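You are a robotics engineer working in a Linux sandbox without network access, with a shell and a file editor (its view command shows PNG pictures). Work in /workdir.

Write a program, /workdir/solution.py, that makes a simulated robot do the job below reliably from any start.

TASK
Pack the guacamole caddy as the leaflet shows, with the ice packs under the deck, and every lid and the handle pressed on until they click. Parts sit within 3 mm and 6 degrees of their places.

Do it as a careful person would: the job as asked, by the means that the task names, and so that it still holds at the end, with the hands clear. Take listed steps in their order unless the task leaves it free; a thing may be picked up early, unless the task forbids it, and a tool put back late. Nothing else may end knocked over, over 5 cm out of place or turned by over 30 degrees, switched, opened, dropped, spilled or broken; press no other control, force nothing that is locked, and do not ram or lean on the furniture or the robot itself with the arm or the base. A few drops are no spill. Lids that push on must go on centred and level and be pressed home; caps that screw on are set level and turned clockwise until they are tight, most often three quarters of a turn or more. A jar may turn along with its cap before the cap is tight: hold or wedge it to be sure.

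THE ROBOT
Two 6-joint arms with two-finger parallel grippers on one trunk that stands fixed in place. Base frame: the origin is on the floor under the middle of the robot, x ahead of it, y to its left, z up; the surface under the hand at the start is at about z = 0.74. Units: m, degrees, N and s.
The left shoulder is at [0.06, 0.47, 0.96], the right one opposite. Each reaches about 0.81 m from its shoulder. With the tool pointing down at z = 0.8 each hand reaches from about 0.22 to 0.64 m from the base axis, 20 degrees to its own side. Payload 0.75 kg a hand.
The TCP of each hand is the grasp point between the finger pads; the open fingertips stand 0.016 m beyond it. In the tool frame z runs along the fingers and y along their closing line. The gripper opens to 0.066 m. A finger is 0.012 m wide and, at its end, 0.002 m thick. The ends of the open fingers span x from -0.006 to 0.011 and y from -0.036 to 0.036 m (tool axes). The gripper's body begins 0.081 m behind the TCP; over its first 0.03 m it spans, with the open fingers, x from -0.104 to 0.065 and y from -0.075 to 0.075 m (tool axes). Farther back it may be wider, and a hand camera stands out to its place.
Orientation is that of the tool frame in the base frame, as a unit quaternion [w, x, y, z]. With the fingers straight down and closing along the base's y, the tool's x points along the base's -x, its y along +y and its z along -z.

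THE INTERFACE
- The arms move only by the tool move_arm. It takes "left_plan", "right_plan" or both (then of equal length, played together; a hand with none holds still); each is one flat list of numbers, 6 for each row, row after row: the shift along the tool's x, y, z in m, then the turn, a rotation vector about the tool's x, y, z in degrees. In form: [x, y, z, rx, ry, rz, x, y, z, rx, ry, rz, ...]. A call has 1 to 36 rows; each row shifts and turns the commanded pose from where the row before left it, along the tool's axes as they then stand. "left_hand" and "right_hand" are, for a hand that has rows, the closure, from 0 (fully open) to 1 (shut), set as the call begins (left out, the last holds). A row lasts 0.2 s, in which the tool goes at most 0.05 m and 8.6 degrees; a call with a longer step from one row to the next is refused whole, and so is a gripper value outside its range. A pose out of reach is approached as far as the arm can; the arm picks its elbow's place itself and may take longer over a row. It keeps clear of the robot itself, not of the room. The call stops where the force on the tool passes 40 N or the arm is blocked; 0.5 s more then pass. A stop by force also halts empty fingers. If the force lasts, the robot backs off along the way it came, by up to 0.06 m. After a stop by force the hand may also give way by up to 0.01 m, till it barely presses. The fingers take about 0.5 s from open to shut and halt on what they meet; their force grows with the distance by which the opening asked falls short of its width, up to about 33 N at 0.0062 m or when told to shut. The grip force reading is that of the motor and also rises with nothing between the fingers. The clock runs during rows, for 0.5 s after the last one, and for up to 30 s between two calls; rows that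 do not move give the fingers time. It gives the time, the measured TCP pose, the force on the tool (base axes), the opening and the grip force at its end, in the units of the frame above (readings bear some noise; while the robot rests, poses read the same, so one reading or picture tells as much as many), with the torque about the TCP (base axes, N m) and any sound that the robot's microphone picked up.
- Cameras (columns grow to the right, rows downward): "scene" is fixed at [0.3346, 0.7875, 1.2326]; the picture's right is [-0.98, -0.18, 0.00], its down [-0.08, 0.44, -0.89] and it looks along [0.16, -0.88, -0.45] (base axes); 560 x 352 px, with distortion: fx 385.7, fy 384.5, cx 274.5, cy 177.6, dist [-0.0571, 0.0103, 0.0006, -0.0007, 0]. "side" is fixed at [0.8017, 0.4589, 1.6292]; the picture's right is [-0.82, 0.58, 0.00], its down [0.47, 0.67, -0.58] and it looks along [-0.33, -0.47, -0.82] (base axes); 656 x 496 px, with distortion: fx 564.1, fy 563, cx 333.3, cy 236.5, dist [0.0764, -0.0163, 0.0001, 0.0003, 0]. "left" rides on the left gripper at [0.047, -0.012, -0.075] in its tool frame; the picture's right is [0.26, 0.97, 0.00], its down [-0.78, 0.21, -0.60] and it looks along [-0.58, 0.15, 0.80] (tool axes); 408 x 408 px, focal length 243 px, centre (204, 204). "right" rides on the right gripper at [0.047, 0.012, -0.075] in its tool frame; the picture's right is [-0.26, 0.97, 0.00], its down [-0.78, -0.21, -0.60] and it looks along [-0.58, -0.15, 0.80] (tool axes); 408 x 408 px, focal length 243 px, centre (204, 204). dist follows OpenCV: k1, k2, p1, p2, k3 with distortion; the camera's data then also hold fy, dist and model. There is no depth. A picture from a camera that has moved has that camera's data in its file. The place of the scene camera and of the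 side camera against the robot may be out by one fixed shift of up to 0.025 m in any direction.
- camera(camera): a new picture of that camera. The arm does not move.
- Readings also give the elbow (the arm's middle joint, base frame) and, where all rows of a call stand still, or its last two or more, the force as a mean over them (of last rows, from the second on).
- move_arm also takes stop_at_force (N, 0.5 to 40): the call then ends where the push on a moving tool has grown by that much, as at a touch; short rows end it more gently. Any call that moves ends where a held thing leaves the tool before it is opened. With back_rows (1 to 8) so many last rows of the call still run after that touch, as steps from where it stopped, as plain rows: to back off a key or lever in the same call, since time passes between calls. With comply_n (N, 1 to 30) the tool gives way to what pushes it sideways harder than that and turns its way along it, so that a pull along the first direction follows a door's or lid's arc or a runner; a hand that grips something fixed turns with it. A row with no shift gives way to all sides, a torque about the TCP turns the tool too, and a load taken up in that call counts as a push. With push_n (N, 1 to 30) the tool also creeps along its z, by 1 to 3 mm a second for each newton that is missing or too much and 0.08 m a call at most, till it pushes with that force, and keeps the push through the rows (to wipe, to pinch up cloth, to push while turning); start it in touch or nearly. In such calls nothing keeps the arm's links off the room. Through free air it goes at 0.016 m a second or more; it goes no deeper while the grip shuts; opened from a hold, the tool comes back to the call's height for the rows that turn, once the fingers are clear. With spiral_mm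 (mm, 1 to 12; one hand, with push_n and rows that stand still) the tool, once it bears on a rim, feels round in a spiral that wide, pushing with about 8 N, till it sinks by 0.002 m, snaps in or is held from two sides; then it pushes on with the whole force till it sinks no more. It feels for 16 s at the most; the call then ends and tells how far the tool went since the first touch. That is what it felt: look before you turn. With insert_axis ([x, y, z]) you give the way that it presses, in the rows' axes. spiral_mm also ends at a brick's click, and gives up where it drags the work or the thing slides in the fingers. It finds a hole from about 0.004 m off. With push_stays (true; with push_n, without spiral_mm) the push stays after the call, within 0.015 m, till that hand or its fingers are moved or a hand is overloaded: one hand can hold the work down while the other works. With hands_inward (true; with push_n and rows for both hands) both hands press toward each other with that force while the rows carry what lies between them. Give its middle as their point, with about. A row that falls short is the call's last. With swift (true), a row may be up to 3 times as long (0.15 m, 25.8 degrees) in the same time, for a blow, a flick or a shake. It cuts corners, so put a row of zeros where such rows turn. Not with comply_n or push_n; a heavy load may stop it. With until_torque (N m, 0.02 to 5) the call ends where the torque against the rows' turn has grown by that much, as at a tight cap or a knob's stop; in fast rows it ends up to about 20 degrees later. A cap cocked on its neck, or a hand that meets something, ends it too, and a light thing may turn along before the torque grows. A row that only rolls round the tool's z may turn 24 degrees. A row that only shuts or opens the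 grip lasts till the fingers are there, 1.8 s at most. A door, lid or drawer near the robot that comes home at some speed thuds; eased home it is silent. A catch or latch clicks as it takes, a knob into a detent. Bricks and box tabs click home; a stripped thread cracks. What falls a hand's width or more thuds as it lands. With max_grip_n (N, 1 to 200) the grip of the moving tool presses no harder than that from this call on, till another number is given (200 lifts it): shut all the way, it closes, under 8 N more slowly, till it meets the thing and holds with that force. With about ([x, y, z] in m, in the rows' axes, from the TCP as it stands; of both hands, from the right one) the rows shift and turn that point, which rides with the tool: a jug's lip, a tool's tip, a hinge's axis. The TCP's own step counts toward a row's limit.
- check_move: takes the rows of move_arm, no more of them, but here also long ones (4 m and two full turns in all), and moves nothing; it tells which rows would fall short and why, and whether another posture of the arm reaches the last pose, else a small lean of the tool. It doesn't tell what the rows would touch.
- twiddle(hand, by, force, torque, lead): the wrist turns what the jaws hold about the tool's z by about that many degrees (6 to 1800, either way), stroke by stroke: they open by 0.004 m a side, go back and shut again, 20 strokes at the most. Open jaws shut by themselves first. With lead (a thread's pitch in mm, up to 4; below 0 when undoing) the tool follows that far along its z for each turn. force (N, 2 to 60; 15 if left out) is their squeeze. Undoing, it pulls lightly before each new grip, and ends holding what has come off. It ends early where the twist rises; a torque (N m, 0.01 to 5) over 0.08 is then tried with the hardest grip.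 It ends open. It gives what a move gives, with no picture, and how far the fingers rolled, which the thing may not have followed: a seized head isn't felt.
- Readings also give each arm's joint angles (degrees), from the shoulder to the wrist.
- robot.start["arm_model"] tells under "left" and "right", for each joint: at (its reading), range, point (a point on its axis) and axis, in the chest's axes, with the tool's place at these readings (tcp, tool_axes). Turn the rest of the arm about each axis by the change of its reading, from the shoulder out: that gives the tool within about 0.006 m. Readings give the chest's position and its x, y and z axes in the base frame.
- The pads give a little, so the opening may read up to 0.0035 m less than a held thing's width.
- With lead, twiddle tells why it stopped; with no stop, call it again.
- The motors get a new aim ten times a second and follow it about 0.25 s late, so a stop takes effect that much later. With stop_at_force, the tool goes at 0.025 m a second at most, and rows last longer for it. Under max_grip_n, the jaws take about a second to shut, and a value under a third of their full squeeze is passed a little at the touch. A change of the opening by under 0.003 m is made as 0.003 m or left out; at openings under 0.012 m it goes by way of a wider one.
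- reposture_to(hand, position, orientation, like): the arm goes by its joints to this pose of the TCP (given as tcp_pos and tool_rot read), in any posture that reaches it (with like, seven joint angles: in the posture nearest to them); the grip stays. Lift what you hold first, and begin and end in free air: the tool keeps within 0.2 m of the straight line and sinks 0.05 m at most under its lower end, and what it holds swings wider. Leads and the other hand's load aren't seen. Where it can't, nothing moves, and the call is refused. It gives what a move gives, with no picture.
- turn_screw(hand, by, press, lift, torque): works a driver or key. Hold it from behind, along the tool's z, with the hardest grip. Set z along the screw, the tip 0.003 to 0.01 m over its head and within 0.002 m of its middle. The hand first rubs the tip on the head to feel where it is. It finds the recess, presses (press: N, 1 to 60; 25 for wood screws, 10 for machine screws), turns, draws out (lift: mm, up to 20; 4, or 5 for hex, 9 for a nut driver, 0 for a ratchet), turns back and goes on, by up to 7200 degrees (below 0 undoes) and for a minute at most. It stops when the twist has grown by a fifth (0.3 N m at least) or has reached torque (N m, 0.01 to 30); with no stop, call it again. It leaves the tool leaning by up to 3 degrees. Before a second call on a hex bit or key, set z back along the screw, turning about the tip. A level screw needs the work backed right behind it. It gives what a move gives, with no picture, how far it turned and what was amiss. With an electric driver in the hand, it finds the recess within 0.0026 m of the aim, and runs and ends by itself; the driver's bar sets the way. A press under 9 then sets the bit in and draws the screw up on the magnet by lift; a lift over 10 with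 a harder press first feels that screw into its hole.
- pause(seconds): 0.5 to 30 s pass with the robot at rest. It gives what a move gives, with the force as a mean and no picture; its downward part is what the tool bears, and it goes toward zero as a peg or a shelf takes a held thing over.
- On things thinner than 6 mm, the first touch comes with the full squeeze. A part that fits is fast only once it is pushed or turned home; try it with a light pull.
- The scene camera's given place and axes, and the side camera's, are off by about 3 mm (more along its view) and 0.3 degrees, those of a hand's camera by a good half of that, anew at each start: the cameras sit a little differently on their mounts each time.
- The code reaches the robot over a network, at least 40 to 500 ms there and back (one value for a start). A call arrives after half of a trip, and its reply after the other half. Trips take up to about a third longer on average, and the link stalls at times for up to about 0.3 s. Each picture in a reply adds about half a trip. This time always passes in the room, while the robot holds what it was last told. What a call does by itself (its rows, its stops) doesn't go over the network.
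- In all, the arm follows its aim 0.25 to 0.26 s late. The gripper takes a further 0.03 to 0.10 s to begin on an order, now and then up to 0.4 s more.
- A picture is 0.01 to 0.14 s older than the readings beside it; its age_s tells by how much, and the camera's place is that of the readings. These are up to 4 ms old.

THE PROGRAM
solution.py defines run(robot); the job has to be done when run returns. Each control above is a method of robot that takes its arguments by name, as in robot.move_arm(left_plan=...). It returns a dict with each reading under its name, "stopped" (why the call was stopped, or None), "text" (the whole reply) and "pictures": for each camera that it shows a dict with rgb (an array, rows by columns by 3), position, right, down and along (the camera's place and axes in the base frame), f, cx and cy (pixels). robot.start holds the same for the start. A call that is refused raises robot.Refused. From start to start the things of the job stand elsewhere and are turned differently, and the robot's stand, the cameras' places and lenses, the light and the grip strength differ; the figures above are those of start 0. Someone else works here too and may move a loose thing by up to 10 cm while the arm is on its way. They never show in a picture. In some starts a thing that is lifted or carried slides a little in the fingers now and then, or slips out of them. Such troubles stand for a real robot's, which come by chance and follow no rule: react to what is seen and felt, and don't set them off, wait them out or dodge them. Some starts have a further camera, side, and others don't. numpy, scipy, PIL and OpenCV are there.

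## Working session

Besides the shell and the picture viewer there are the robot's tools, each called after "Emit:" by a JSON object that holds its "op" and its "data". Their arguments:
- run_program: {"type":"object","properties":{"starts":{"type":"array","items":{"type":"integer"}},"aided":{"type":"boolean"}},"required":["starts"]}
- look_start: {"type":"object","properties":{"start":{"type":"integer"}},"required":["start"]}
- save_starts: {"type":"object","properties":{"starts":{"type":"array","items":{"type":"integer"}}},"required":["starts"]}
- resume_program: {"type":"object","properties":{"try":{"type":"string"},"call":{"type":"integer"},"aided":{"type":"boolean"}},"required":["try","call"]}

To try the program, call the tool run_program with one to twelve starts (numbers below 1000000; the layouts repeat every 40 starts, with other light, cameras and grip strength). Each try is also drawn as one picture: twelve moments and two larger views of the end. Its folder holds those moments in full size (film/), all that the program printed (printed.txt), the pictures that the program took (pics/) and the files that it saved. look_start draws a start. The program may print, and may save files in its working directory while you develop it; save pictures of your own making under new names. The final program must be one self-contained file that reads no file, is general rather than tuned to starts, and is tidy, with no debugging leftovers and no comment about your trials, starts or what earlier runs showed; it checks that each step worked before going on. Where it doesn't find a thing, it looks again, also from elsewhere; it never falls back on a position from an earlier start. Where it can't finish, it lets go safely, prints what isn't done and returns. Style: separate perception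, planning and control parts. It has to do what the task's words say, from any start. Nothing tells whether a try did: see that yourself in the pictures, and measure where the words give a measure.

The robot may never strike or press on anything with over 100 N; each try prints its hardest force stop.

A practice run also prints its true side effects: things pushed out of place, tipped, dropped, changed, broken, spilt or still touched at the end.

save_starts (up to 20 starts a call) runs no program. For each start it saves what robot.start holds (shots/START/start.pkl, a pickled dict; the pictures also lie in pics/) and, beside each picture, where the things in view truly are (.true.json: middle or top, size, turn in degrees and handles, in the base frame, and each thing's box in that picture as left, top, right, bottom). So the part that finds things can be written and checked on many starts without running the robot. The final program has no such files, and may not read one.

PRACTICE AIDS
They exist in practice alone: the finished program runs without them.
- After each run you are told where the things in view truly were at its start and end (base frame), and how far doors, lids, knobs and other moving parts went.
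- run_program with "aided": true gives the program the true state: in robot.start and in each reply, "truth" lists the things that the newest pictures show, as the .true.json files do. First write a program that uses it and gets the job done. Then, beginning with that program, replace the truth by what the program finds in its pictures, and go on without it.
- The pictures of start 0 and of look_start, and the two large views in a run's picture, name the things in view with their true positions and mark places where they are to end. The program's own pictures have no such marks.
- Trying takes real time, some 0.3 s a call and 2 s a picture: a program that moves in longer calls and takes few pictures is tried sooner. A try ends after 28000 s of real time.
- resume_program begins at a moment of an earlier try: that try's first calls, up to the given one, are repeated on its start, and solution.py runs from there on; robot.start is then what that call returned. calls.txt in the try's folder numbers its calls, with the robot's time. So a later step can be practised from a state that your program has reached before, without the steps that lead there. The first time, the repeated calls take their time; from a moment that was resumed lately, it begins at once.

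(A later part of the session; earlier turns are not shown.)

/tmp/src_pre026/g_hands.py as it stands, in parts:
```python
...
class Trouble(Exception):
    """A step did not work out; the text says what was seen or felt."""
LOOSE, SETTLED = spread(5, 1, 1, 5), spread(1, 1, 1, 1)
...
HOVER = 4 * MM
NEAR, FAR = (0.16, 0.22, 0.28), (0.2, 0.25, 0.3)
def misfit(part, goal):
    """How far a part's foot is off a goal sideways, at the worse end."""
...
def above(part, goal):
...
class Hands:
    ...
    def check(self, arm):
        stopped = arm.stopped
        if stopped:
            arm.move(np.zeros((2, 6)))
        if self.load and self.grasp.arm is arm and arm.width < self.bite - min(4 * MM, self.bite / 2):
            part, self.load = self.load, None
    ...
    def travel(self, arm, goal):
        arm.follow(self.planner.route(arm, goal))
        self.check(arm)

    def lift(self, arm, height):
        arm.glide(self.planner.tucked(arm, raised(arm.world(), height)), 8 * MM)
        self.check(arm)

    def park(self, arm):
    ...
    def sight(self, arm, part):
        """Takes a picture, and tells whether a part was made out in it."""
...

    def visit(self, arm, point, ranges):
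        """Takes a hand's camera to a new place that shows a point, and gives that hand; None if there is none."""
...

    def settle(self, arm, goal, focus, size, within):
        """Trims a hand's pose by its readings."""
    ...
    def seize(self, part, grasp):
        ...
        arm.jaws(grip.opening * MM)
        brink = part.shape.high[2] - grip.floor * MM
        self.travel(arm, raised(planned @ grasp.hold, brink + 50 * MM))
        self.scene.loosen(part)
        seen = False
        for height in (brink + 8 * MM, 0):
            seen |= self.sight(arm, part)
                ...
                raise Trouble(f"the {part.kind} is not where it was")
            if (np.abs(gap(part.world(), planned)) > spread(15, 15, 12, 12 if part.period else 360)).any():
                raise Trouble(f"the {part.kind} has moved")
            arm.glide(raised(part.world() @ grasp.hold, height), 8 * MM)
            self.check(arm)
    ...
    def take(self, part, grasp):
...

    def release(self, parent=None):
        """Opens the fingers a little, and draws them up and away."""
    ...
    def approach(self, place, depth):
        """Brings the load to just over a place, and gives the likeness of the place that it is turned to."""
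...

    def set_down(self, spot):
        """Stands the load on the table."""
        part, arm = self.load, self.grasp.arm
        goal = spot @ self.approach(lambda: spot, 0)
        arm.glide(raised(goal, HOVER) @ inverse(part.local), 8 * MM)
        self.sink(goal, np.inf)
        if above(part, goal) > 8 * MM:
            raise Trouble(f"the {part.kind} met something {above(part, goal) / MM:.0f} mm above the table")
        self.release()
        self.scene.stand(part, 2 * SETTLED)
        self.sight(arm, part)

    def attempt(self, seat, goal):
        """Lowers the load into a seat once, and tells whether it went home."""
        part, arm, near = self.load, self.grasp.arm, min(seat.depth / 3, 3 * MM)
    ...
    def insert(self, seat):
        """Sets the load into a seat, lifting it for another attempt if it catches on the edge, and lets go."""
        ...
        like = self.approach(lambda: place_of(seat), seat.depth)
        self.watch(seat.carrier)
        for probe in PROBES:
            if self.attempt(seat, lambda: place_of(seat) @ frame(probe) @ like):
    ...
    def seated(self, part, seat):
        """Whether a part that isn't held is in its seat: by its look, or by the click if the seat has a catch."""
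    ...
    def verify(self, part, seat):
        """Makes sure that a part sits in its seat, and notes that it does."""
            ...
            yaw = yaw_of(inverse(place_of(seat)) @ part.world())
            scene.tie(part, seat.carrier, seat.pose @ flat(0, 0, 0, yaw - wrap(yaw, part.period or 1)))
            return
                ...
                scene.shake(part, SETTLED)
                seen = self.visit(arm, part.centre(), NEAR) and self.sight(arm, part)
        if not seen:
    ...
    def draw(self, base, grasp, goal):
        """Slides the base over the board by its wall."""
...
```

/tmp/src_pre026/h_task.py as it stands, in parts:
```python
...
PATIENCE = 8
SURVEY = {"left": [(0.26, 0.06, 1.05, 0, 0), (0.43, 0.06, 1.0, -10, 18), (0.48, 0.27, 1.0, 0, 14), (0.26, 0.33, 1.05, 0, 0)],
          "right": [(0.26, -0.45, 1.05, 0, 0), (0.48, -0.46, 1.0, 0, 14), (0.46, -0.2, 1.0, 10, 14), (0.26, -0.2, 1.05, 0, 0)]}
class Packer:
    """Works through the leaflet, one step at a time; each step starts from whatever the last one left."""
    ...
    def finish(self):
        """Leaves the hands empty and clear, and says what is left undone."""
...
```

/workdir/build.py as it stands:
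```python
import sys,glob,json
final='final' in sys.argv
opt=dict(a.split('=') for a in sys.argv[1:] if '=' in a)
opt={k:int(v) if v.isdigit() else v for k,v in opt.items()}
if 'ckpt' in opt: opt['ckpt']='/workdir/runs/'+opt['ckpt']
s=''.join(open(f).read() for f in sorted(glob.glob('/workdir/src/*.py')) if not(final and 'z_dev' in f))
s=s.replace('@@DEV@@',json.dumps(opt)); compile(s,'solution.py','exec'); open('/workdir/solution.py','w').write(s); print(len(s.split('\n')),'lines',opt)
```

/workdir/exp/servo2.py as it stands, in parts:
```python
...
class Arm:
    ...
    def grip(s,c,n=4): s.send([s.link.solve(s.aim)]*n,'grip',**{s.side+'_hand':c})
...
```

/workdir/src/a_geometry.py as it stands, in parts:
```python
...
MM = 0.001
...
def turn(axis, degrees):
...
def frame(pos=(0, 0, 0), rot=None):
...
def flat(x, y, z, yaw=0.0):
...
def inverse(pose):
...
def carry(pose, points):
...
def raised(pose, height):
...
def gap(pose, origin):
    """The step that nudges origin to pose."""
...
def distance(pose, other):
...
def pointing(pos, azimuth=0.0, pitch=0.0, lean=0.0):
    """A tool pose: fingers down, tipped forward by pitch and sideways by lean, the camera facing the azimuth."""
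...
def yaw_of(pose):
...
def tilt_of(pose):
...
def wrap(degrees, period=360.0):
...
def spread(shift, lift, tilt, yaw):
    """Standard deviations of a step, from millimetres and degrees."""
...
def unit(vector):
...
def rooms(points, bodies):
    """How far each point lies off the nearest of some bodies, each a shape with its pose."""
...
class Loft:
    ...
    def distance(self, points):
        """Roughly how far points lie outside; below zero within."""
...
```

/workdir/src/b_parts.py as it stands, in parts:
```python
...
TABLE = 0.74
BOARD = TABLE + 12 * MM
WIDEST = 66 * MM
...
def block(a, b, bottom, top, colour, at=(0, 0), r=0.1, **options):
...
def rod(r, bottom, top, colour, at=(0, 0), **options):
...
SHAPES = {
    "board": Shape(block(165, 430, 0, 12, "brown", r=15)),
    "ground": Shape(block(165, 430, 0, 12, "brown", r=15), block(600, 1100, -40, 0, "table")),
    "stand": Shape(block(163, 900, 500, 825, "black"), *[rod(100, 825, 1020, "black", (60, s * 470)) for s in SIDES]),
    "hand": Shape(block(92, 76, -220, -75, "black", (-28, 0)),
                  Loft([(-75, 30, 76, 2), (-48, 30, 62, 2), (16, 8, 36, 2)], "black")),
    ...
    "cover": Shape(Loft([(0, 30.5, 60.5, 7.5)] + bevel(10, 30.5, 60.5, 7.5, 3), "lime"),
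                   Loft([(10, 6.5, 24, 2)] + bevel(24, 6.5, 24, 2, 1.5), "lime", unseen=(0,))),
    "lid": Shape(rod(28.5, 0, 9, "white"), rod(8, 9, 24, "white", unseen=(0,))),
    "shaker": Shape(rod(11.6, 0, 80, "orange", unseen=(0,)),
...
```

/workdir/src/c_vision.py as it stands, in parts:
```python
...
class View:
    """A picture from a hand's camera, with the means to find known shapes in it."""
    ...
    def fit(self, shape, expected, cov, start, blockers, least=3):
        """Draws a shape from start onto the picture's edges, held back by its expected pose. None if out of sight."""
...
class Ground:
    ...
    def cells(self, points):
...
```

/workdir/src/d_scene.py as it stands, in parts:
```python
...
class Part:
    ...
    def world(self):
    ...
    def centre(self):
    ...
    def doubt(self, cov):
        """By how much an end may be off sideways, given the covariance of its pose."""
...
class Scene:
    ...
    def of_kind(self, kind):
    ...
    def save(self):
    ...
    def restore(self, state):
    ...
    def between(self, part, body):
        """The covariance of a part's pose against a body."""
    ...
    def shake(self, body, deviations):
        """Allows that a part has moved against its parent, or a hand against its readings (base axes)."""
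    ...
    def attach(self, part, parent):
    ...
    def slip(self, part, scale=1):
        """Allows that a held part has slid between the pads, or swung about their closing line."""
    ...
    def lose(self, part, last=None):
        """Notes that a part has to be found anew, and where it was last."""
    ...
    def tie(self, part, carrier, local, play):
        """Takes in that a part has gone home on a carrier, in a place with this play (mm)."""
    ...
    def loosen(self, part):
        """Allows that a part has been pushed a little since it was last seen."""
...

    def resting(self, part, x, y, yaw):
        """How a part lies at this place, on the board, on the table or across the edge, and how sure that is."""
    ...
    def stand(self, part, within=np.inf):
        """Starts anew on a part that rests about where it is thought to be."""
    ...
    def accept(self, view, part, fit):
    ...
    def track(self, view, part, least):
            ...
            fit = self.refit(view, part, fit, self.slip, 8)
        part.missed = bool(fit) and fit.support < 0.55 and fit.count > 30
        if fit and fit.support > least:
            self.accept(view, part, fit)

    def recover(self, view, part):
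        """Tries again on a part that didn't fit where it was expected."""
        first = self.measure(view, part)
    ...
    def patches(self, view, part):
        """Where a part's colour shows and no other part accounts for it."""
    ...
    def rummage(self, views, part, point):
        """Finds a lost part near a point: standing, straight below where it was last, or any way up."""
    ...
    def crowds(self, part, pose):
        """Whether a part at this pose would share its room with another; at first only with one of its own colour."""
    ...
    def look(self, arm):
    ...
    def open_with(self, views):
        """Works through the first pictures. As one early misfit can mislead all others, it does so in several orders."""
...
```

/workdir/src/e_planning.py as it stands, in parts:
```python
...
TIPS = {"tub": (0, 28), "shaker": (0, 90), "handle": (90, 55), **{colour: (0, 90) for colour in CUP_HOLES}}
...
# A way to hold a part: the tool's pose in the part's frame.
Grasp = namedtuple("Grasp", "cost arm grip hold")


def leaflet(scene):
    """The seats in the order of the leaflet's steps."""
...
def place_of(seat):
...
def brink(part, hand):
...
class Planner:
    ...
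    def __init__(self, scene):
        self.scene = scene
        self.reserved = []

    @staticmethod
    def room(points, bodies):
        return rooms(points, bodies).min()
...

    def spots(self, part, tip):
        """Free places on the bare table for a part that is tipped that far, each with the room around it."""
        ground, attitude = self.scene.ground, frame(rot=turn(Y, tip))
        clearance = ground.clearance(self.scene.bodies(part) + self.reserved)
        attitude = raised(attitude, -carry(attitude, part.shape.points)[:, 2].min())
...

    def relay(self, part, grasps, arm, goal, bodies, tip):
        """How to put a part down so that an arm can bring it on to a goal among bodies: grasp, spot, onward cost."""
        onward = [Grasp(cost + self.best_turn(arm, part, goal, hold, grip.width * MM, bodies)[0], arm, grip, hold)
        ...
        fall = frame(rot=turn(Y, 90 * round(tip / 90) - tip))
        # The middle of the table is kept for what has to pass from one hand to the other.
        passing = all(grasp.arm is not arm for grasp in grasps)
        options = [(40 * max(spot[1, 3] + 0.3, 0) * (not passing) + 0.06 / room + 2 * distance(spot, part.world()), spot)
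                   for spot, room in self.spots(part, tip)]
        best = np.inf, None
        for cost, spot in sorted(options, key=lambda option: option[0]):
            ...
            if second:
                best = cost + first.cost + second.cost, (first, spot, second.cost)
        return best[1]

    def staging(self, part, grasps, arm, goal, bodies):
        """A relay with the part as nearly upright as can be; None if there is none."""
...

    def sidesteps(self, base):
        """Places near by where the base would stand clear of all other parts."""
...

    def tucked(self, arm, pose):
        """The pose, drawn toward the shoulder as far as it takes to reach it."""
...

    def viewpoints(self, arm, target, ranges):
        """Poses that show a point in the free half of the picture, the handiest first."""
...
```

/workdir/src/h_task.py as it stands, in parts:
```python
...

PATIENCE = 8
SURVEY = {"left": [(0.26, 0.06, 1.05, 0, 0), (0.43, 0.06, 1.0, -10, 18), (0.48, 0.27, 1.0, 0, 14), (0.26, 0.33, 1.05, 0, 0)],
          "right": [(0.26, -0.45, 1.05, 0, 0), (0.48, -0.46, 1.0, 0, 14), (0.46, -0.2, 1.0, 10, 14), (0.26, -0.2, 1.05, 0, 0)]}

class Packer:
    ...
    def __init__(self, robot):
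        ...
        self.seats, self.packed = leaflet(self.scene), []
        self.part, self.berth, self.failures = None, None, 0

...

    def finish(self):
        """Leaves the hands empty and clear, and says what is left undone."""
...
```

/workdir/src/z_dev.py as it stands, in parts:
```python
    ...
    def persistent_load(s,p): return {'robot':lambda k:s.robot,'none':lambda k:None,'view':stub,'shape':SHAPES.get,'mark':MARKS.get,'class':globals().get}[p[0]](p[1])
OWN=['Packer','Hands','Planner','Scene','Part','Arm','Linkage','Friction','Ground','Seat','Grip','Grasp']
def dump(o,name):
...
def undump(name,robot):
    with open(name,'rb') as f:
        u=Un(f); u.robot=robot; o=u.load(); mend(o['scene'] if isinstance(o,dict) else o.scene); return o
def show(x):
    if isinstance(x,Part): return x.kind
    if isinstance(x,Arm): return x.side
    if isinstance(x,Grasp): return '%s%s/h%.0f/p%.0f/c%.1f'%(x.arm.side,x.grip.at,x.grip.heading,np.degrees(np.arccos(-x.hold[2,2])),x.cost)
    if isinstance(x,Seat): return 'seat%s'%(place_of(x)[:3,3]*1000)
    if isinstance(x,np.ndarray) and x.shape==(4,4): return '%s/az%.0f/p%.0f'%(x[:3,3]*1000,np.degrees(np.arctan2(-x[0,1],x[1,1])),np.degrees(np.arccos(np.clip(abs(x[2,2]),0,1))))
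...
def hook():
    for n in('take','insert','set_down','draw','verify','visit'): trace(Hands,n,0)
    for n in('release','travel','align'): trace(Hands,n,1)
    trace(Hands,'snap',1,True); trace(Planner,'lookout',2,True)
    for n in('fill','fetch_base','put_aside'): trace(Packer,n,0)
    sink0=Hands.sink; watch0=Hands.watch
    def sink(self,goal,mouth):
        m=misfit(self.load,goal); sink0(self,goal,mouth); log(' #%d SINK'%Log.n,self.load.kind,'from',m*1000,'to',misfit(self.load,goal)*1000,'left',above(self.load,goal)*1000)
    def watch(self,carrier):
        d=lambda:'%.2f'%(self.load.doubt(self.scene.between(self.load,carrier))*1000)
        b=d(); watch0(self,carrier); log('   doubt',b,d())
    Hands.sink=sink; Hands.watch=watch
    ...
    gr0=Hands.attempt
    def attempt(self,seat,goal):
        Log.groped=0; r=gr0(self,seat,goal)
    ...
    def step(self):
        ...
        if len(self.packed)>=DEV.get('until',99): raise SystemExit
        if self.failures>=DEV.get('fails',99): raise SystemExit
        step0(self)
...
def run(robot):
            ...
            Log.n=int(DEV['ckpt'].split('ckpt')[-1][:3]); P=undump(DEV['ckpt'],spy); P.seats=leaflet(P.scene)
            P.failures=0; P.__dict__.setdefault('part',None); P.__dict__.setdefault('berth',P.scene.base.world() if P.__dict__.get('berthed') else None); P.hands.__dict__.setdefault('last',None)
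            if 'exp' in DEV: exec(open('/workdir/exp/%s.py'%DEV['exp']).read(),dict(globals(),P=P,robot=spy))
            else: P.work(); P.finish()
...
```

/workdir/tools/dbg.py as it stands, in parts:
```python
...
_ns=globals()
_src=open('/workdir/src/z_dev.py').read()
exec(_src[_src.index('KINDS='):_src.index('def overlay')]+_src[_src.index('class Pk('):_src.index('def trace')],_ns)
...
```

```bash
cd /workdir/tools && cat > x.py <<'EOF'
from ed import *
D,E,G,H,ZD='d_scene.py','e_planning.py','g_hands.py','h_task.py','z_dev.py'
# scene
sub(D,'''        part.missed = bool(fit) and fit.support < 0.55 and fit.count > 30
        if fit and fit.support > least:
            self.accept(view, part, fit)
''','''        if fit and fit.support > least:
            self.accept(view, part, fit)
        elif fit and fit.support < 0.55 and fit.count > 30:
            part.missed = True
''')
sub(D,'''    def resting(self''','''    def jolt(self, point):
        """Allows that a hand has knocked the loose parts around a point, which then have to be seen again."""
        for part in self.parts:
            if part.found and part.parent is None and rooms(point[None], [(part.shape, part.world())]) < 0.1:
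                self.loosen(part)
                part.missed = True

    def resting(self''')
# planner
sub(E,'''        self.scene = scene
        self.reserved = []
''','''        self.scene = scene
''')
sub(E,"def spots(self, part, tip):","def spots(self, part, tip, reserved):")
sub(E,"self.scene.bodies(part) + self.reserved)","self.scene.bodies(part) + reserved)")
sub(E,"def relay(self, part, grasps, arm, goal, bodies, tip):","def relay(self, part, grasps, arm, goal, bodies, tip, reserved):")
sub(E,"in self.spots(part, tip)]","in self.spots(part, tip, reserved)]")
cut(E,"    def staging(self","    @staticmethod\n    def sweep",'')
sub(E,'''    def viewpoints(self, arm, target, ranges):''','''    def fresh_viewpoint(self, arm, target, ranges, views):
        """A pose that shows a point from another side than these views do; None if there is none."""
        sides = np.reshape([unit(view.pose[:3, 3] - target) for view in views], (-1, 3))
        return next((pose for pose in self.viewpoints(arm, target, ranges)
                     if (sides @ unit((pose @ arm.lens)[:3, 3] - target) < np.cos(np.radians(20))).all()), None)

    def viewpoints(self, arm, target, ranges):''')
# hands
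sub(G,'''            arm.move(np.zeros((2, 6)))
        if self.load''','''            arm.move(np.zeros((2, 6)))
        if self.load''')
sub(G,'''        if stopped:
            raise Trouble(f"the {arm.side}''','''        if stopped:
            self.scene.jolt(arm.world()[:3, 3])
            raise Trouble(f"the {arm.side}''')
cut(G,"    def visit(self","    def settle(self",'''    def visit(self, arm, point, ranges, views):
        """Takes a free hand's camera to a side of a point that these views don't show; gives that hand, or None."""
        if self.load:
            arm = self.grasp.arm.peer
        else:
            self.park(arm.peer)
        pose = self.planner.fresh_viewpoint(arm, point, ranges, views)
        if pose is None:
            return None
        if arm.width < WIDEST - 3 * MM:
            self.lift(arm, 20 * MM)
            arm.jaws(WIDEST)
        self.travel(arm, pose)
        return arm

    def inspect(self, part, point, thorough):
        """Looks for a lost part around a point, from three sides if there is a hint of it or if told to be thorough."""
        scene, last, views = self.scene, part.world(), []
        for ranges in (FAR, NEAR, NEAR):
            if arm := self.visit(self.planner.nearer(point), point, ranges, views):
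                views.append(scene.look(arm))
                hints = [place for place in scene.patches(views[-1], part) if np.linalg.norm(place - point) < 0.15]
                if part.found:
                    point = part.centre()
                elif hints:
                    point = min(hints, key=lambda place: np.linalg.norm(place - point))
                elif len(views) == 1 and not thorough:
                    return
        scene.lose(part, last)
        if views:
            scene.rummage(views, part, point)

    def seek(self, part):
        """Makes sure where a part is, if that is in doubt: looks where it was, and then all over."""
        if part.missed:
            point = part.centre()
            if arm := self.visit(self.planner.nearer(point), point, NEAR, []):
                self.sight(arm, part)
            if part.missed:
                self.scene.lose(part)
        for count, point in enumerate(self.planner.round(part.centre())):
            if not part.found:
                self.inspect(part, point, count == 0)
        if not part.found:
            raise Trouble(f"the {part.kind} is nowhere to be seen")

''')
sub(G,'''        brink = part.shape.high[2] - grip.floor * MM
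        self.travel(arm, raised(planned @ grasp.hold, brink + 50 * MM))
''','''        depth = brink(part, planned @ grasp.hold)
        self.travel(arm, backed(planned @ grasp.hold, depth + 50 * MM))
''')
sub(G,"for height in (brink + 8 * MM, 0):","for height in (depth + 8 * MM, 0):")
sub(G,'''            if (np.abs(gap(part.world(), planned)) > spread(15, 15, 12, 12 if part.period else 360)).any():
''','''            if (np.abs(gap(part.world(), planned)) > spread(15, 15, 12, 12)).any():
''')
sub(G,"arm.glide(raised(part.world() @ grasp.hold, height), 8 * MM)","arm.glide(backed(part.world() @ grasp.hold, height), 8 * MM)")
cut(G,"    def release(self","    def watch(self",'''    def release(self, parent=None, play=7):
        """Opens the fingers by so many millimetres, and draws them up and away."""
        part, (_, arm, grip, _), self.load = self.load, self.grasp, None
        self.scene.attach(part, parent)
        self.scene.shake(part, SETTLED)
        arm.friction.weigh(0)
        arm.jaws((grip.width + (3 if part.kind == "ice" else play)) * MM)
        arm.glide(self.planner.tucked(arm, backed(arm.world(), brink(part, arm.world()) + 45 * MM)), 8 * MM)
        self.check(arm)

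''')
cut(G,"    def watch(self","    def sink(self",'''    def watch(self, carrier, goal):
        """Lets the other hand's camera look on, as long as it is in doubt how the load stands to its carrier."""
        part, arm, base = self.load, self.grasp.arm.peer, self.scene.base
        if base.missed:
            self.scene.shake(base, LOOSE)
        for _ in range(3):
            doubtful = part.doubt(self.scene.between(part, carrier)) > 0.7 * MM
            if not doubtful or (pose := self.planner.lookout(arm, part, carrier)) is None:
                break
            if arm.width < WIDEST - 3 * MM:
                arm.jaws(WIDEST)
            if distance(pose, arm.world()) > MM:
                self.travel(arm, pose)
            self.sight(arm, part)
        if base.missed or misfit(part, goal()) > 25 * MM:
            self.lift(arm.peer, 40 * MM)
            raise Trouble(f"the place for the {part.kind} is not where it was")

    def align(self, carrier, goal, height):
        """Brings the load over its goal, till a picture shows that it is there."""
        part, arm = self.load, self.grasp.arm
        for _ in range(5):
            self.settle(arm, raised(goal(), height) @ inverse(part.local), part.local[:3, 3], part.size, 0.5 * MM)
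            self.scene.slip(part, 0.3)
            self.sight(arm, part)
            self.watch(carrier, goal)
            if misfit(part, goal()) < (1.3 if part.kind == "handle" else 0.7) * MM:
                return

''')
cut(G,"    def set_down(self","    def attempt(self",'''    def set_down(self, spot):
        """Puts the load on the table. If it can't be stood there squarely, it has to be found anew."""
        part, arm = self.load, self.grasp.arm
        goal = spot @ self.approach(lambda: spot, 0)
        arm.glide(raised(goal, HOVER) @ inverse(part.local), 8 * MM)
        self.sink(goal, np.inf)
        if tilt_of(goal) > 1 or above(part, goal) > 8 * MM:
            self.release(play=16)
            return self.scene.lose(part)
        self.release()
        self.scene.stand(part, 2 * SETTLED)
        self.sight(arm, part)

''')
sub(G,'''            self.check(arm)
        return above(part, goal()) < near
''','''            self.check(arm)
            if above(part, goal()) < near:
                self.scene.tie(part, seat.carrier, inverse(seat.carrier.world()) @ goal(), 1)
        return above(part, goal()) < near
''')
sub(G,"        self.watch(seat.carrier)\n","        self.watch(seat.carrier, lambda: place_of(seat) @ like)\n")
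sub(G,"yaw - wrap(yaw, part.period or 1)))","yaw - wrap(yaw, part.period or 1)), 0.3)")
sub(G,"self.visit(arm, part.centre(), NEAR) and","self.visit(arm, part.centre(), NEAR, [scene.views[arm]]) and")
# task
sub(H,"PATIENCE = 8\n","PATIENCE = 32\n")
cut(H,"        self.part, self.berth, self.failures = None","    def finish(self",'''        self.part, self.berth, self.absent = None, None, []
        self.effort = self.tries = 0

    def survey(self):
        views = []
        for arm in self.scene.arms:
            for x, y, z, azimuth, pitch in SURVEY[arm.side]:
                arm.glide(self.planner.tucked(arm, pointing((x, y, z), azimuth, pitch)), 0.04)
                views.append(View(arm, arm.picture()))
        self.scene.open_with(views)

    def loose(self):
        return [part for part in self.scene.parts if part not in (self.scene.base, self.hands.load, *self.packed)]

    def account(self):
        """Finds the parts whose place is in doubt. One that was sought in vain waits till it is needed."""
        self.hands.seek(self.scene.base)
        for part in self.loose():
            if not self.hands.load and part not in self.absent:
                try:
                    self.hands.seek(part)
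                except Trouble:
                    self.absent.append(part)
                    raise

    def adrift(self):
        """Whether the base is away from where it is to be packed."""
        pose = self.scene.base.world()
        return self.berth is None or distance(pose, self.berth) > 25 * MM or abs(yaw_of(inverse(self.berth) @ pose)) > 8

    def foresee(self, kind):
        """About where the next part of a kind will sit, once the base is berthed and the parts below it are in."""
        if kind == "base":
            return self.berth if self.adrift() else self.scene.base.world()
        seat = next(seat for seat in self.seats[len(self.packed):] + self.seats if seat.kind == kind)
        return self.foresee(seat.carrier.kind) @ seat.pose

    def staging(self, part, reserved=()):
        """How to put a part on the table, as upright as can be and handy for the right hand; None if there is no way."""
        base, goal, bodies = self.scene.base, self.foresee(part.kind), []
        if part is self.part and not self.adrift():
            goal, bodies = place_of(self.seats[len(self.packed)]), self.scene.bodies(part)
        grasps = [self.hands.grasp] if self.hands.load is part else self.planner.grasps(part, self.scene.arms)
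        reserved = [*reserved, *[(base.shape, pose) for pose in self.planner.sweep(base.world(), self.foresee("base"))]]
        plans = (self.planner.relay(part, grasps, self.right, goal, bodies, tip, reserved)
                 for tip in TIPS.get(part.kind, [0]))
        return next((plan for plan in plans if plan), None)

    def stage(self, part, plan):
        if self.hands.load is not part:
            self.hands.take(part, plan.grasp)
        self.hands.set_down(plan.spot)

    def supposing(self, part, other, place):
        """How a part could be put on the table if another stood at this place, or with None were gone."""
        before = self.scene.save()
        other.local, other.found = other.local if place is None else place, place is not None
        plan = self.staging(part)
        self.scene.restore(before)
        return plan

    def shift(self, part):
        """Puts a part on the table. If something hinders that, it moves one other part first, or else the base."""
        base, planner = self.scene.base, self.planner
        if plan := self.staging(part):
            return self.stage(part, plan)
        for other in sorted(self.loose(), key=lambda each: distance(each.world(), part.world())):
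            near = distance(other.world(), part.world()) < 0.12 + other.size or other.world()[2, 3] < BOARD - 5 * MM
            if other.found and other is not part and near and (plan := self.supposing(part, other, None)):
                hands = [(SHAPES["hand"], pose @ plan.grasp.hold) for pose in (part.world(), plan.spot)]
                if plan := self.staging(other, [(part.shape, plan.spot), *hands]):
                    return self.stage(other, plan)
        grasps = planner.grasps(base, [self.right])
        for pose in planner.sidesteps(base, part):
            if (grasp := planner.transfer(base, grasps, pose)) and self.supposing(part, base, pose):
                self.hands.draw(base, grasp, pose)
                self.hands.seek(part)
                if plan := self.staging(part):
                    return self.stage(part, plan)
                break
        raise Trouble(f"the {part.kind} can't be reached")

    def put_aside(self):
        """Frees the hand that holds something."""
        part = self.hands.load
        if part is self.scene.base:
            self.hands.release()
            self.scene.stand(part)
        elif plan := self.staging(part):
            self.stage(part, plan)
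        else:
            self.tries = 0
            raise Trouble(f"there is no room to put the {part.kind} down")

    def fetch_base(self):
        """One step toward having the base within the right hand's reach: clears a part away, or draws the base."""
        base = self.scene.base
        self.berth, blocking = self.planner.berth(self.right, base)
        if self.adrift() and blocking:
            return self.shift(blocking[0])
        if self.adrift() and (grasp := self.planner.transfer(base, self.planner.grasps(base, [self.right]), self.berth)):
            self.hands.draw(base, grasp, self.berth)
        self.berth = base.world()

    def pick_up(self, part, seat):
        """Takes a part for its seat, or first puts it where it is easier to take from."""
        grasp = self.planner.transfer(part, self.planner.grasps(part, self.scene.arms), place_of(seat))
        if grasp is None:
            self.shift(part)
        elif grasp.cost > 11 and (plan := self.staging(part)) and plan.onward < grasp.cost - 2:
            self.stage(part, plan)
        else:
            self.tries = 0
            self.hands.take(part, grasp)

    def fill(self, seat):
        """One step toward filling a seat: brings a part into it, or nearer."""
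        part = self.part = self.part or min((each for each in self.loose() if each.kind == seat.kind),
                                            key=lambda each: (not each.found, each.world()[0, 3]))
        if not self.hands.load:
            self.hands.seek(part)
            if not self.hands.seated(part, seat):
                self.pick_up(part, seat)
                if not self.hands.load:
                    return
        if self.hands.load:
            self.tries += 1
            self.hands.insert(seat)
        self.hands.verify(part, seat)
        self.packed.append(part)
        self.part, self.effort = None, 0

    def step(self):
        if self.scene.ground is None:
            return self.survey()
        if self.hands.load and (self.hands.load is not self.part or self.tries >= 2):
            return self.put_aside()
        self.account()
        if self.adrift() and not self.hands.load:
            self.fetch_base()
        else:
            self.fill(self.seats[len(self.packed)])

    def work(self):
        while len(self.packed) < len(self.seats) and self.effort < PATIENCE:
            self.effort += 1
            try:
                self.step()
            except (Trouble, self.robot.Refused) as trouble:
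                print(f"Trying again: {trouble}")
                self.effort += 2

''')
sub(E,'''Grasp = namedtuple("Grasp", "cost arm grip hold")
''','''Grasp = namedtuple("Grasp", "cost arm grip hold")
# A stop on the table: the grasp that brings a part there, its pose there, and the cost of bringing it on.
Relay = namedtuple("Relay", "grasp spot onward")
''')
sub(E,"(first, spot, second.cost)","Relay(first, spot, second.cost)")
sub(E,"among bodies: grasp, spot, onward cost.","among bodies; None if it can't be.")
cut(E,"    def sidesteps(self","    def tucked(self",'''    def sidesteps(self, base, part):
        """Places near by that the base can be drawn to without touching anything, those away from a part first."""
        start = base.world()
        steps = [turn(Z, bearing) @ X * length for length, bearing in product((0.03, 0.05), range(0, 360, 30))]
        for step in sorted(steps, key=lambda step: step @ unit(part.centre() - base.centre())):
            pose = frame(step) @ start
            if self.firm(pose) and not self.in_the_way(base, [pose]):
                yield pose

''')
# dev
sub(ZD,"def watch(self,carrier):","def watch(self,carrier,goal):")
sub(ZD,"watch0(self,carrier);","watch0(self,carrier,goal);")
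sub(ZD,"for n in('fill','fetch_base','put_aside'): trace(Packer,n,0)","for n in('fill','fetch_base','put_aside','shift','stage'): trace(Packer,n,0)")
sub(ZD,"'verify','visit')","'verify','visit','inspect')")
sub(ZD,"if self.failures>=DEV.get('fails',99)","if self.effort>=DEV.get('effort',99)")
sub(ZD,"""            P.failures=0; P.__dict__.setdefault('part',None); P.__dict__.setdefault('berth',P.scene.base.world() if P.__dict__.get('berthed') else None); P.hands.__dict__.setdefault('last',None)
""","")
sub(ZD,"o=u.load(); mend(o['scene'] if isinstance(o,dict) else o.scene); return o","""o=u.load(); mend(o['scene'] if isinstance(o,dict) else o.scene)
        if not isinstance(o,dict):
            o.effort=0
            for k,v in dict(part=None,berth=None,absent=[],tries=0).items(): o.__dict__.setdefault(k,v)
            o.hands.__dict__.setdefault('last',None)
        return o""")
sub(ZD,"'Grip','Grasp']","'Grip','Grasp','Relay']")
sub(ZD,"    if isinstance(x,Seat)","    if isinstance(x,Relay): return show(x.grasp)+'>'+show(x.spot)\n    if isinstance(x,Seat)")
EOF
python x.py && cd .. && python build.py
```

```text
2420 lines {}
```

```bash
cd /workdir/tools && cat > t_plan.py <<'EOF'
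from dbg import *
import truth as T
from t_reach import load
class G(Ground):
    def __init__(s,b): s.board=b; s.bare=s.GRID[...,0]>b[0,3]-.39
def desc(g): return '%s%.0f/%.0f'%(g.arm.side[0],np.degrees(np.arccos(-g.hold[2,2])),g.cost)
class Mock(Hands):
    out=[]
    def seek(s,p): pass
    def take(s,p,g): s.load=s.last=p; s.grasp=g; s.out.append(p.kind[:3]+':'+desc(g)); g.arm.clicked=False
    def set_down(s,spot):
        p=s.load; s.load=None; tip=tilt_of(spot); s.out[-1]+='>%s'%spot[:2,3].round(2)+('t%.0f'%tip if tip>1 else '')
        po=spot@frame(rot=turn(Y,90*round(tip/90)-tip)); p.local=raised(po,TABLE-carry(po,p.shape.points)[:,2].min()); p.parent=None
    def insert(s,seat):
        p=s.load; s.load=None; p.parent=s.scene.base; p.local=inverse(p.parent.world())@place_of(seat)
        if s.scene.crowds(p,p.world()): s.out.append('CROWDS')
    def verify(s,p,seat): pass
    def draw(s,b,g,goal): s.out.append('base%s%.0f:%s'%((goal-b.world())[:2,3].round(2),yaw_of(goal),desc(g))); b.local=goal
def build(s):
    st=T.start(s); f=Fake(st); f.Refused=KeyError; P=Packer(f); sc=P.scene
    ts=T.things(s); dk=[t for t in ts if 'deck' in t['name']][0]['centre']; sc.ground=G(flat(dk[0]-.06,dk[1]-.295,.74))
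    ts=[t for t in ts if kind_of(t) not in(None,'base','board')]+[dict(name='caddy',centre=[dk[0]-.03,dk[1]-.295,.7805],tilt=0,yaw=-90)]
    for t in ts:
        k=kind_of(t); p=next(p for p in sc.of_kind(k) if not p.found); po=sc.resting(p,*t['centre'][:2],t['yaw']+(90 if k in('deck','base','handle') else 0))[0]
        if k=='deck': po[2,3]=.761
        p.local=po; p.found=True
    return P
def play(P,name,until=99):
    t0=time.time(); old=P.hands; P.hands=Mock(P.scene,P.planner); P.hands.__dict__.update(old.__dict__); P.hands.out=[]
    while len(P.packed)<min(until,len(P.seats)) and P.effort<12:
        P.effort+=1
        try: P.step()
        except Trouble as e: P.hands.out.append('FAIL(%s)'%e); break
    print(name,'%.0fs'%(time.time()-t0),'' if len(P.packed)>=min(until,len(P.seats)) else 'UNDONE',*P.hands.out,flush=True)
if __name__=='__main__':
  for s in sys.argv[1:]:
    if s.isdigit():
        P=build(int(s)); miss=[p.kind for p in P.scene.parts if not p.found]
        if miss: print(s,'no truth',miss); continue
        play(P,s)
    else:
        P=load(s); print(s,'lost',[p.kind for p in P.scene.parts if not p.found],'load',P.hands.load and P.hands.load.kind,'part',P.part and (P.part.kind,P.part.centre()*1000,tilt_of(P.part.world()))); play(P,s,len(P.packed)+2)
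EOF
(timeout 550 python t_plan.py 0 1 2 3 4 5 > /tmp/a.txt 2>&1 &) ; timeout 550 python t_plan.py 025_start10 025_start13 025_start11 025_start15 025_start20 2>&1 | cut -c1-400; sleep 20; cat /tmp/a.txt | cut -c1-400
```

```text
025_start10 lost [] load None part ('deck', array([647.16, 199.74, 764.34]), np.float64(0.19586761516429332))
025_start10 13s UNDONE FAIL(the deck can't be reached)
025_start13 lost [] load None part ('deck', array([653.1 , 246.89, 764.51]), np.float64(0.15594699851763102))
025_start13 10s  tub:r0/2>[ 0.3  -0.49] dec:l20/8>[0.28 0.02] dec:r5/10 tub:r16/8
025_start11 lost [] load None part ('tub', array([ 482.55, -184.96,  771.07]), np.float64(8.695687793907878))
025_start11 5s UNDONE FAIL(the tub can't be reached)
025_start15 lost [] load None part ('ice', array([211.6 , -34.68, 745.47]), np.float64(1.2155764045559523))
025_start15 8s UNDONE FAIL(the ice can't be reached)
025_start20 lost [] load None part ('ice', array([485.09, -33.68, 756.59]), np.float64(1.2207250807741998))
025_start20 4s UNDONE FAIL(the ice can't be reached)
0 40s  tub:r5/3>[ 0.3  -0.37] cov:r0/3>[ 0.33 -0.52] base[-0.11 -0.03]20:r0/3 ice:l0/3>[ 0.27 -0.01] ice:r5/6 ice:l0/2>[0.27 0.02] ice:r11/7 dec:l10/8>[0.29 0.02] dec:r10/7 tub:r7/7 red:r10/5 pur:r30/8 gre:r5/7 yel:r25/7 cov:r10/5 CROWDS lid:r15/6 CROWDS lid:r10/5 CROWDS lid:r0/4 CROWDS lid:r0/3 CROWDS sha:r5/4 han:r10/3
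```

```bash
cd /workdir/tools && sed -n '/^class Shape/,/def blocks/p' ../src/a_geometry.py; cat /tmp/a.txt | cut -c1-330; cat > x.py <<'EOF'
from t_reach import *
def top(P,name):
    im=np.full((500,260,3),255,np.uint8); g=P.scene.ground; im[~g.bare.T]=(200,200,200)
    im=cv2.resize(im.transpose(1,0,2).copy(),None,fx=2,fy=2,interpolation=0)
    for sh,po,c in [(SHAPES['board'],g.board,(0,100,150))]+[(p.shape,p.world(),(0,0,255) if p is P.part else (0,0,0)) for p in P.scene.parts if p.found]:
        cv2.polylines(im,[cv2.convexHull(np.int32(2*g.cells(carry(po,sh.points))))],True,c,1)
    im=np.ascontiguousarray(im[:360,170:780][::-1,::-1]); cv2.putText(im,name,(5,15),0,.5,(255,0,0)); return im
if __name__=='__main__':
  ims=[top(load(r),r) for r in ('025_start10','025_start11','025_start15','025_start20')]
  cv2.imwrite('/tmp/top.png',np.vstack([np.hstack(ims[:2]),np.hstack(ims[2:])]))
EOF
cp x.py topv.py; python x.py
```

```text
class Shape:
    """A part's form: lofts in the part's frame, whose origin is the middle of its foot.

    hull is points all over its surface, and core is points just under it."""

    def __init__(self, *lofts):
        self.lofts = lofts
        self.points = np.concatenate([loft.points for loft in lofts])
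        self.low, self.high = self.points.min(0), self.points.max(0)
        self.middle, self.colour = (self.low + self.high) / 2, lofts[0].colour
        drawn = [loft for loft in lofts if not loft.plain]
        self.lines = [np.concatenate([loft.lines[i] for loft in drawn]) for i in range(5)]
        self.colours = np.concatenate([[loft.colour] * len(loft.lines[0]) for loft in drawn])
        hull = np.concatenate([np.linspace(a, b, int(np.linalg.norm(b - a) / (12 * MM)) + 1, endpoint=False)
                               for a, b in zip(*self.lines[:2])])
        self.hull = hull[np.unique(np.round(hull / (8 * MM)), axis=0, return_index=True)[1]]
        core = np.random.default_rng(0).uniform(self.low, self.high, (8000, 3))
        self.core = core[np.abs(self.distance(core) + 2.5 * MM) < MM][:150]

    def distance(self, points):
        total = np.full(points.shape[:-1], np.inf)
        for loft in self.lofts:
            d = loft.distance(points)
            total = np.maximum(total, -d) if loft.hollow else np.minimum(total, d)
        return total

    def room(self, points):
        """How far each point lies off the part; for points well clear of it, off its box."""
        room = np.linalg.norm(np.maximum(np.maximum(self.low - points, points - self.high), 0), axis=-1)
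        near = room < 30 * MM
        if near.any():
            room[near] = self.distance(points[near])
        return room

    def blocks(self, eye, points):
0 40s  tub:r5/3>[ 0.3  -0.37] cov:r0/3>[ 0.33 -0.52] base[-0.11 -0.03]20:r0/3 ice:l0/3>[ 0.27 -0.01] ice:r5/6 ice:l0/2>[0.27 0.02] ice:r11/7 dec:l10/8>[0.29 0.02] dec:r10/7 tub:r7/7 red:r10/5 pur:r30/8 gre:r5/7 yel:r25/7 cov:r10/5 CROWDS lid:r15/6 CROWDS lid:r10/5 CROWDS lid:r0/4 CROWDS lid:r0/3 CROWDS sha:r5/4 han:r10/3
```

View /tmp/top.png

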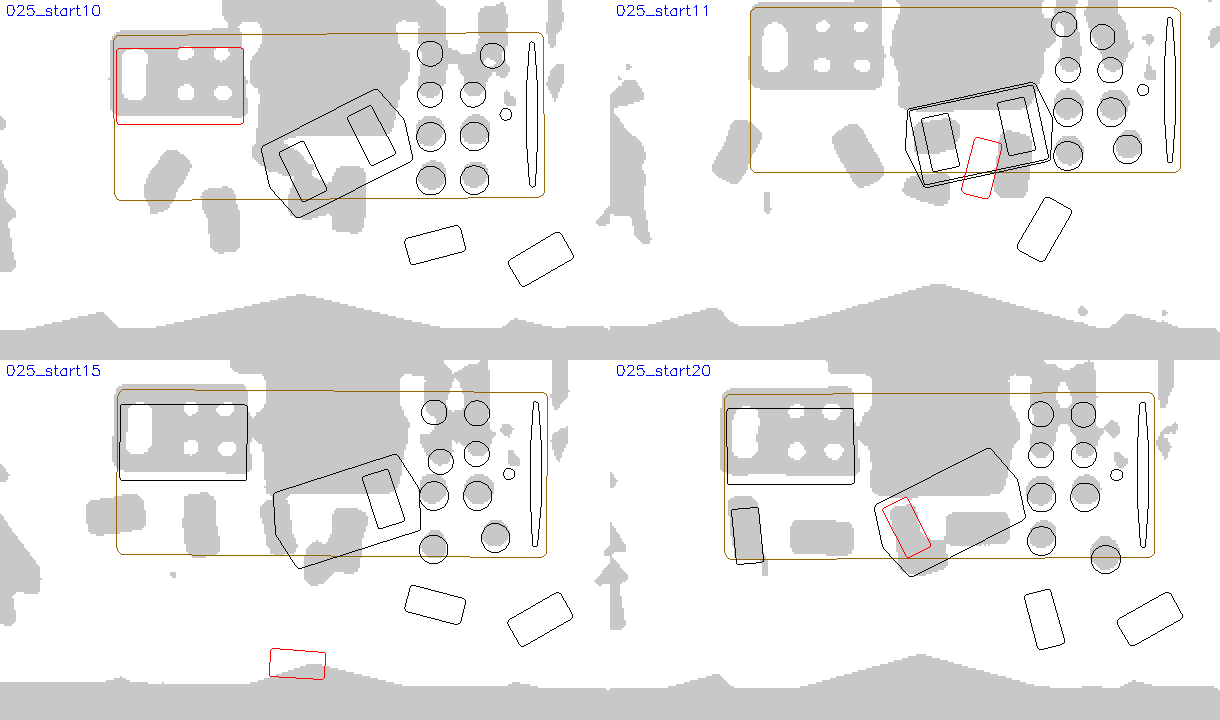

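```bash
cd /workdir/tools && cat > x.py <<'EOF'
from ed import *
B,E,H='b_parts.py','e_planning.py','h_task.py'
sub(B,'''"lime", unseen=(0,))),''','''"lime", unseen=(0,)),
                   block(27.5, 57.5, -0.1, 6, "", r=5, hollow=True, plain=True)),''')
sub(B,'''rod(8, 9, 24, "white", unseen=(0,))),''','''rod(8, 9, 24, "white", unseen=(0,)),
                 rod(25.5, -0.1, 6, "", hollow=True, plain=True)),''')
sub(B,"block(27.5, 57.5, -0.1, 6","block(27.5, 57.5, 0, 6"); sub(B,"rod(25.5, -0.1, 6","rod(25.5, 0, 6")
sub(H,'(0.26, 0.06, 1.05, 0, 0)','(0.225, 0.06, 1.08, 0, 0)'); sub(H,'(0.26, -0.2, 1.05, 0, 0)','(0.225, -0.2, 1.08, 0, 0)')
sub(E,'''        # The middle of the table is kept for what has to pass from one hand to the other.
''','''        # The middle of the table is kept for what has to pass from one hand to the other.
''')
sub(E,'''        options = [(40 * max(spot[1, 3] + 0.3, 0) * (not passing) + 0.06 / room + 2 * distance(spot, part.world()), spot)
                   for spot, room in self.spots(part, tip, reserved)]
''','''        options = [(40 * max(spot[1, 3] + 0.3, 0) * (not passing) + 30 * max(0.33 - spot[0, 3], 0) + 0.06 / room
                    + 2 * distance(spot, part.world()), spot) for spot, room in self.spots(part, tip, reserved)]
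''')
EOF
python x.py; sed -n '/^class Loft/,/^class Shape/p' ../src/a_geometry.py | sed -n '1,50p'; sed -n '/def blocks/,$p' ../src/a_geometry.py; cat /tmp/a.txt | cut -c1-300; cat > x.py <<'EOF'
from t_plan import *
P=build(0)
for a in P.scene.arms:
    for x,y,z,az,p in SURVEY[a.side]:
        q=a.joints(pointing((x,y,z),az,p)); print(a.side,q.round(),a.linkage.slack(q).round())
print({k:len(s.core) for k,s in SHAPES.items()})
EOF
python x.py
```

```text
class Loft:
    """A body of rounded rectangles stacked along z; a ring is (z, half x, half y, corner radius) in mm.

    A hollow loft is cut out of the solid ones. Rings named in creases show as a line from both sides,
    those named in unseen are never used as edges."""

    def __init__(self, rings, colour, at=(0, 0, 0), rot=None, hollow=False, creases=(), unseen=(), plain=False):
        self.rings = np.array([r if len(r) == 4 else (r[0], r[1], r[1], r[1]) for r in rings], float) * MM
        self.pose = frame(np.array(at) * MM, rot)
        self.colour, self.hollow, self.plain = colour, hollow, plain
        z, a, b, r = (self.rings[:, i, None] for i in range(4))
        steps = 12 if r.max() > 12 * MM else 5
        angle = np.concatenate([np.linspace(0, 90, steps + 1) + 90 * k for k in range(4)])
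        sign_x = np.repeat([1, -1, -1, 1], steps + 1)
        sign_y = np.repeat([1, 1, -1, -1], steps + 1)
        cos, sin = np.cos(np.radians(angle)), np.sin(np.radians(angle))
        grid = np.stack([sign_x * (a - r) + r * cos, sign_y * (b - r) + r * sin, z + 0 * cos], -1)
        middle = np.radians((angle + np.r_[angle[1:], 360]) / 2)
        along = np.stack([-np.sin(middle), np.cos(middle), 0 * middle], -1)
        ahead = np.roll(grid, -1, 1)
        normals = unit(np.cross(along, np.diff(grid + ahead, axis=0))) * (-1 if hollow else 1)
        cap = np.broadcast_to(Z, along.shape)[None]
        normals = np.concatenate([-cap, normals, cap])
        crease = np.isin(np.arange(len(grid)), np.array(creases, int) % len(grid))
        shown = ~np.isin(np.arange(len(grid)), np.array(unseen, int) % len(grid))
        count = len(angle)
        sides = normals[1:-1]
        rows = [(grid[shown], ahead[shown], normals[:-1][shown], normals[1:][shown], np.repeat(crease[shown], count)),
                (grid[:-1], grid[1:], np.roll(sides, 1, 1), sides, np.zeros((len(grid) - 1) * count, bool))]
        start, end, left, right = (np.concatenate([row[i].reshape(-1, 3) for row in rows]) for i in range(4))
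        keep = np.linalg.norm(end - start, axis=1) > 1e-6
        outward = self.pose[:3, :3].T
        self.lines = (carry(self.pose, start[keep]), carry(self.pose, end[keep]), left[keep] @ outward,
                      right[keep] @ outward, np.concatenate([row[4] for row in rows])[keep])
        self.points = carry(self.pose, grid.reshape(-1, 3))

    def distance(self, points):
        """Roughly how far points lie outside; below zero within."""
        local = (points - self.pose[:3, 3]) @ self.pose[:3, :3]
        z = local[..., 2]
        levels = self.rings[:, 0] + np.arange(len(self.rings)) * 1e-9
        a, b, r = (np.interp(z, levels, self.rings[:, i]) for i in (1, 2, 3))
        qx, qy = np.abs(local[..., 0]) - a + r, np.abs(local[..., 1]) - b + r
        side = np.hypot(np.maximum(qx, 0), np.maximum(qy, 0)) + np.minimum(np.maximum(qx, qy), 0) - r
        end = np.maximum(levels[0] - z, z - levels[-1])
        if self.hollow:
            return np.maximum(side, end - 1 * MM)
        return np.hypot(np.maximum(side, 0), np.maximum(end, 0)) + np.minimum(np.maximum(side, end), 0)


    def blocks(self, eye, points):
        """Which of the points (in this part's frame) the part hides from the eye."""
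        way = eye - points
        length = np.linalg.norm(way, axis=1)
        way = way / length[:, None]
        safe = np.where(np.abs(way) < 1e-9, 1e-9, way)
        t0, t1 = (self.low - points) / safe, (self.high - points) / safe
        enter = np.maximum(np.minimum(t0, t1).max(1), 1 * MM)
        leave = np.minimum(np.maximum(t0, t1).min(1), length)
        hit = np.flatnonzero(leave > enter)
        hidden = np.zeros(len(points), bool)
        if len(hit):
            counts = np.ceil((leave - enter)[hit] / (1.5 * MM)).astype(int)
            ray = np.repeat(hit, counts)
            index = np.arange(counts.sum()) - np.repeat(np.cumsum(counts) - counts, counts)
            probes = points[ray] + way[ray] * (enter[ray] + (index + 0.5) * 1.5 * MM)[:, None]
            hidden[ray[self.distance(probes) < -0.25 * MM]] = True
        return hidden
0 40s  tub:r5/3>[ 0.3  -0.37] cov:r0/3>[ 0.33 -0.52] base[-0.11 -0.03]20:r0/3 ice:l0/3>[ 0.27 -0.01] ice:r5/6 ice:l0/2>[0.27 0.02] ice:r11/7 dec:l10/8>[0.29 0.02] dec:r10/7 tub:r7/7 red:r10/5 pur:r30/8 gre:r5/7 yel:r25/7 cov:r10/5 CROWDS lid:r15/6 CROWDS lid:r10/5 CROWDS lid:r0/4 CROWDS lid:r0/3 CRO
1 37s  tub:l20/5>[ 0.27 -0.13] cov:r0/2>[ 0.33 -0.31] base[-0.11 -0.02]20:r0/3 ice:l0/2>[0.3  0.02] ice:r5/6 ice:l0/2>[0.27 0.05] ice:r15/8 dec:l10/8>[0.29 0.11] dec:r15/8 tub:r10/7 red:r15/6 pur:r30/8 gre:r5/5 yel:r25/7 cov:r15/5 CROWDS lid:r10/4 CROWDS lid:r10/4 CROWDS lid:r0/3 CROWDS lid:r0/3 CRO
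2 29s  tub:r5/3>[ 0.3  -0.34] cov:r0/2>[ 0.3  -0.52] base[-0.11 -0.02]20:r0/3 ice:l0/2>[ 0.27 -0.01] ice:r5/6 ice:l0/2>[0.27 0.02] ice:r11/7 dec:l10/8>[ 0.29 -0.01] dec:r10/7 tub:r11/7 red:r15/6 pur:r30/8 gre:r10/5 yel:r25/7 cov:r15/5 CROWDS lid:r10/5 CROWDS lid:r10/4 CROWDS lid:r0/3 CROWDS lid:r0/3
3 27s  tub:l30/6>[ 0.27 -0.16] cov:r0/3>[ 0.33 -0.34] base[-0.11 -0.02]30:r10/4 ice:l0/3>[0.27 0.02] ice:r10/7 ice:l0/3>[0.3  0.05] ice:r21/8 dec:l5/7>[0.28 0.05] dec:r0/9 tub:r16/7 red:r20/7 pur:r35/9 gre:r5/5 yel:r25/7 cov:r20/6 CROWDS lid:r20/5 CROWDS lid:r25/6 CROWDS lid:r5/4 CROWDS lid:r5/3 CRO
left [-68.  17.  63.   0. 100. -68.] 18.0
left [-52.  31.  59.  12.  77. -44.] 27.0
left [-28.  13.  86.   7.  69. -30.] 49.0
left [-35. -22. 114.   0.  88. -35.] 30.0
right [  6. -30. 120.  -0.  90.   6.] 28.0
right [ 2.  4. 98. -0. 64.  2.] 49.0
right [37. 16. 81. -7. 70. 28.] 46.0
right [59. -8. 95. -0. 93. 59.] 25.0
{'board': 150, 'ground': 150, 'stand': 135, 'hand': 150, 'base': 56, 'deck': 150, 'ice': 150, 'tub': 150, 'cover': 150, 'lid': 102, 'shaker': 150, 'handle': 150, 'red': 150, 'purple': 150, 'green': 150, 'yellow': 150}
```

```bash
cd /workdir && python build.py && rm -rf /tmp/src_026 && cp -r src /tmp/src_026 && cd tools && (nohup nice -n 19 python t_plan.py $(seq 0 39) > /tmp/plan.txt 2>&1 &)
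```

```text
2422 lines {}
```

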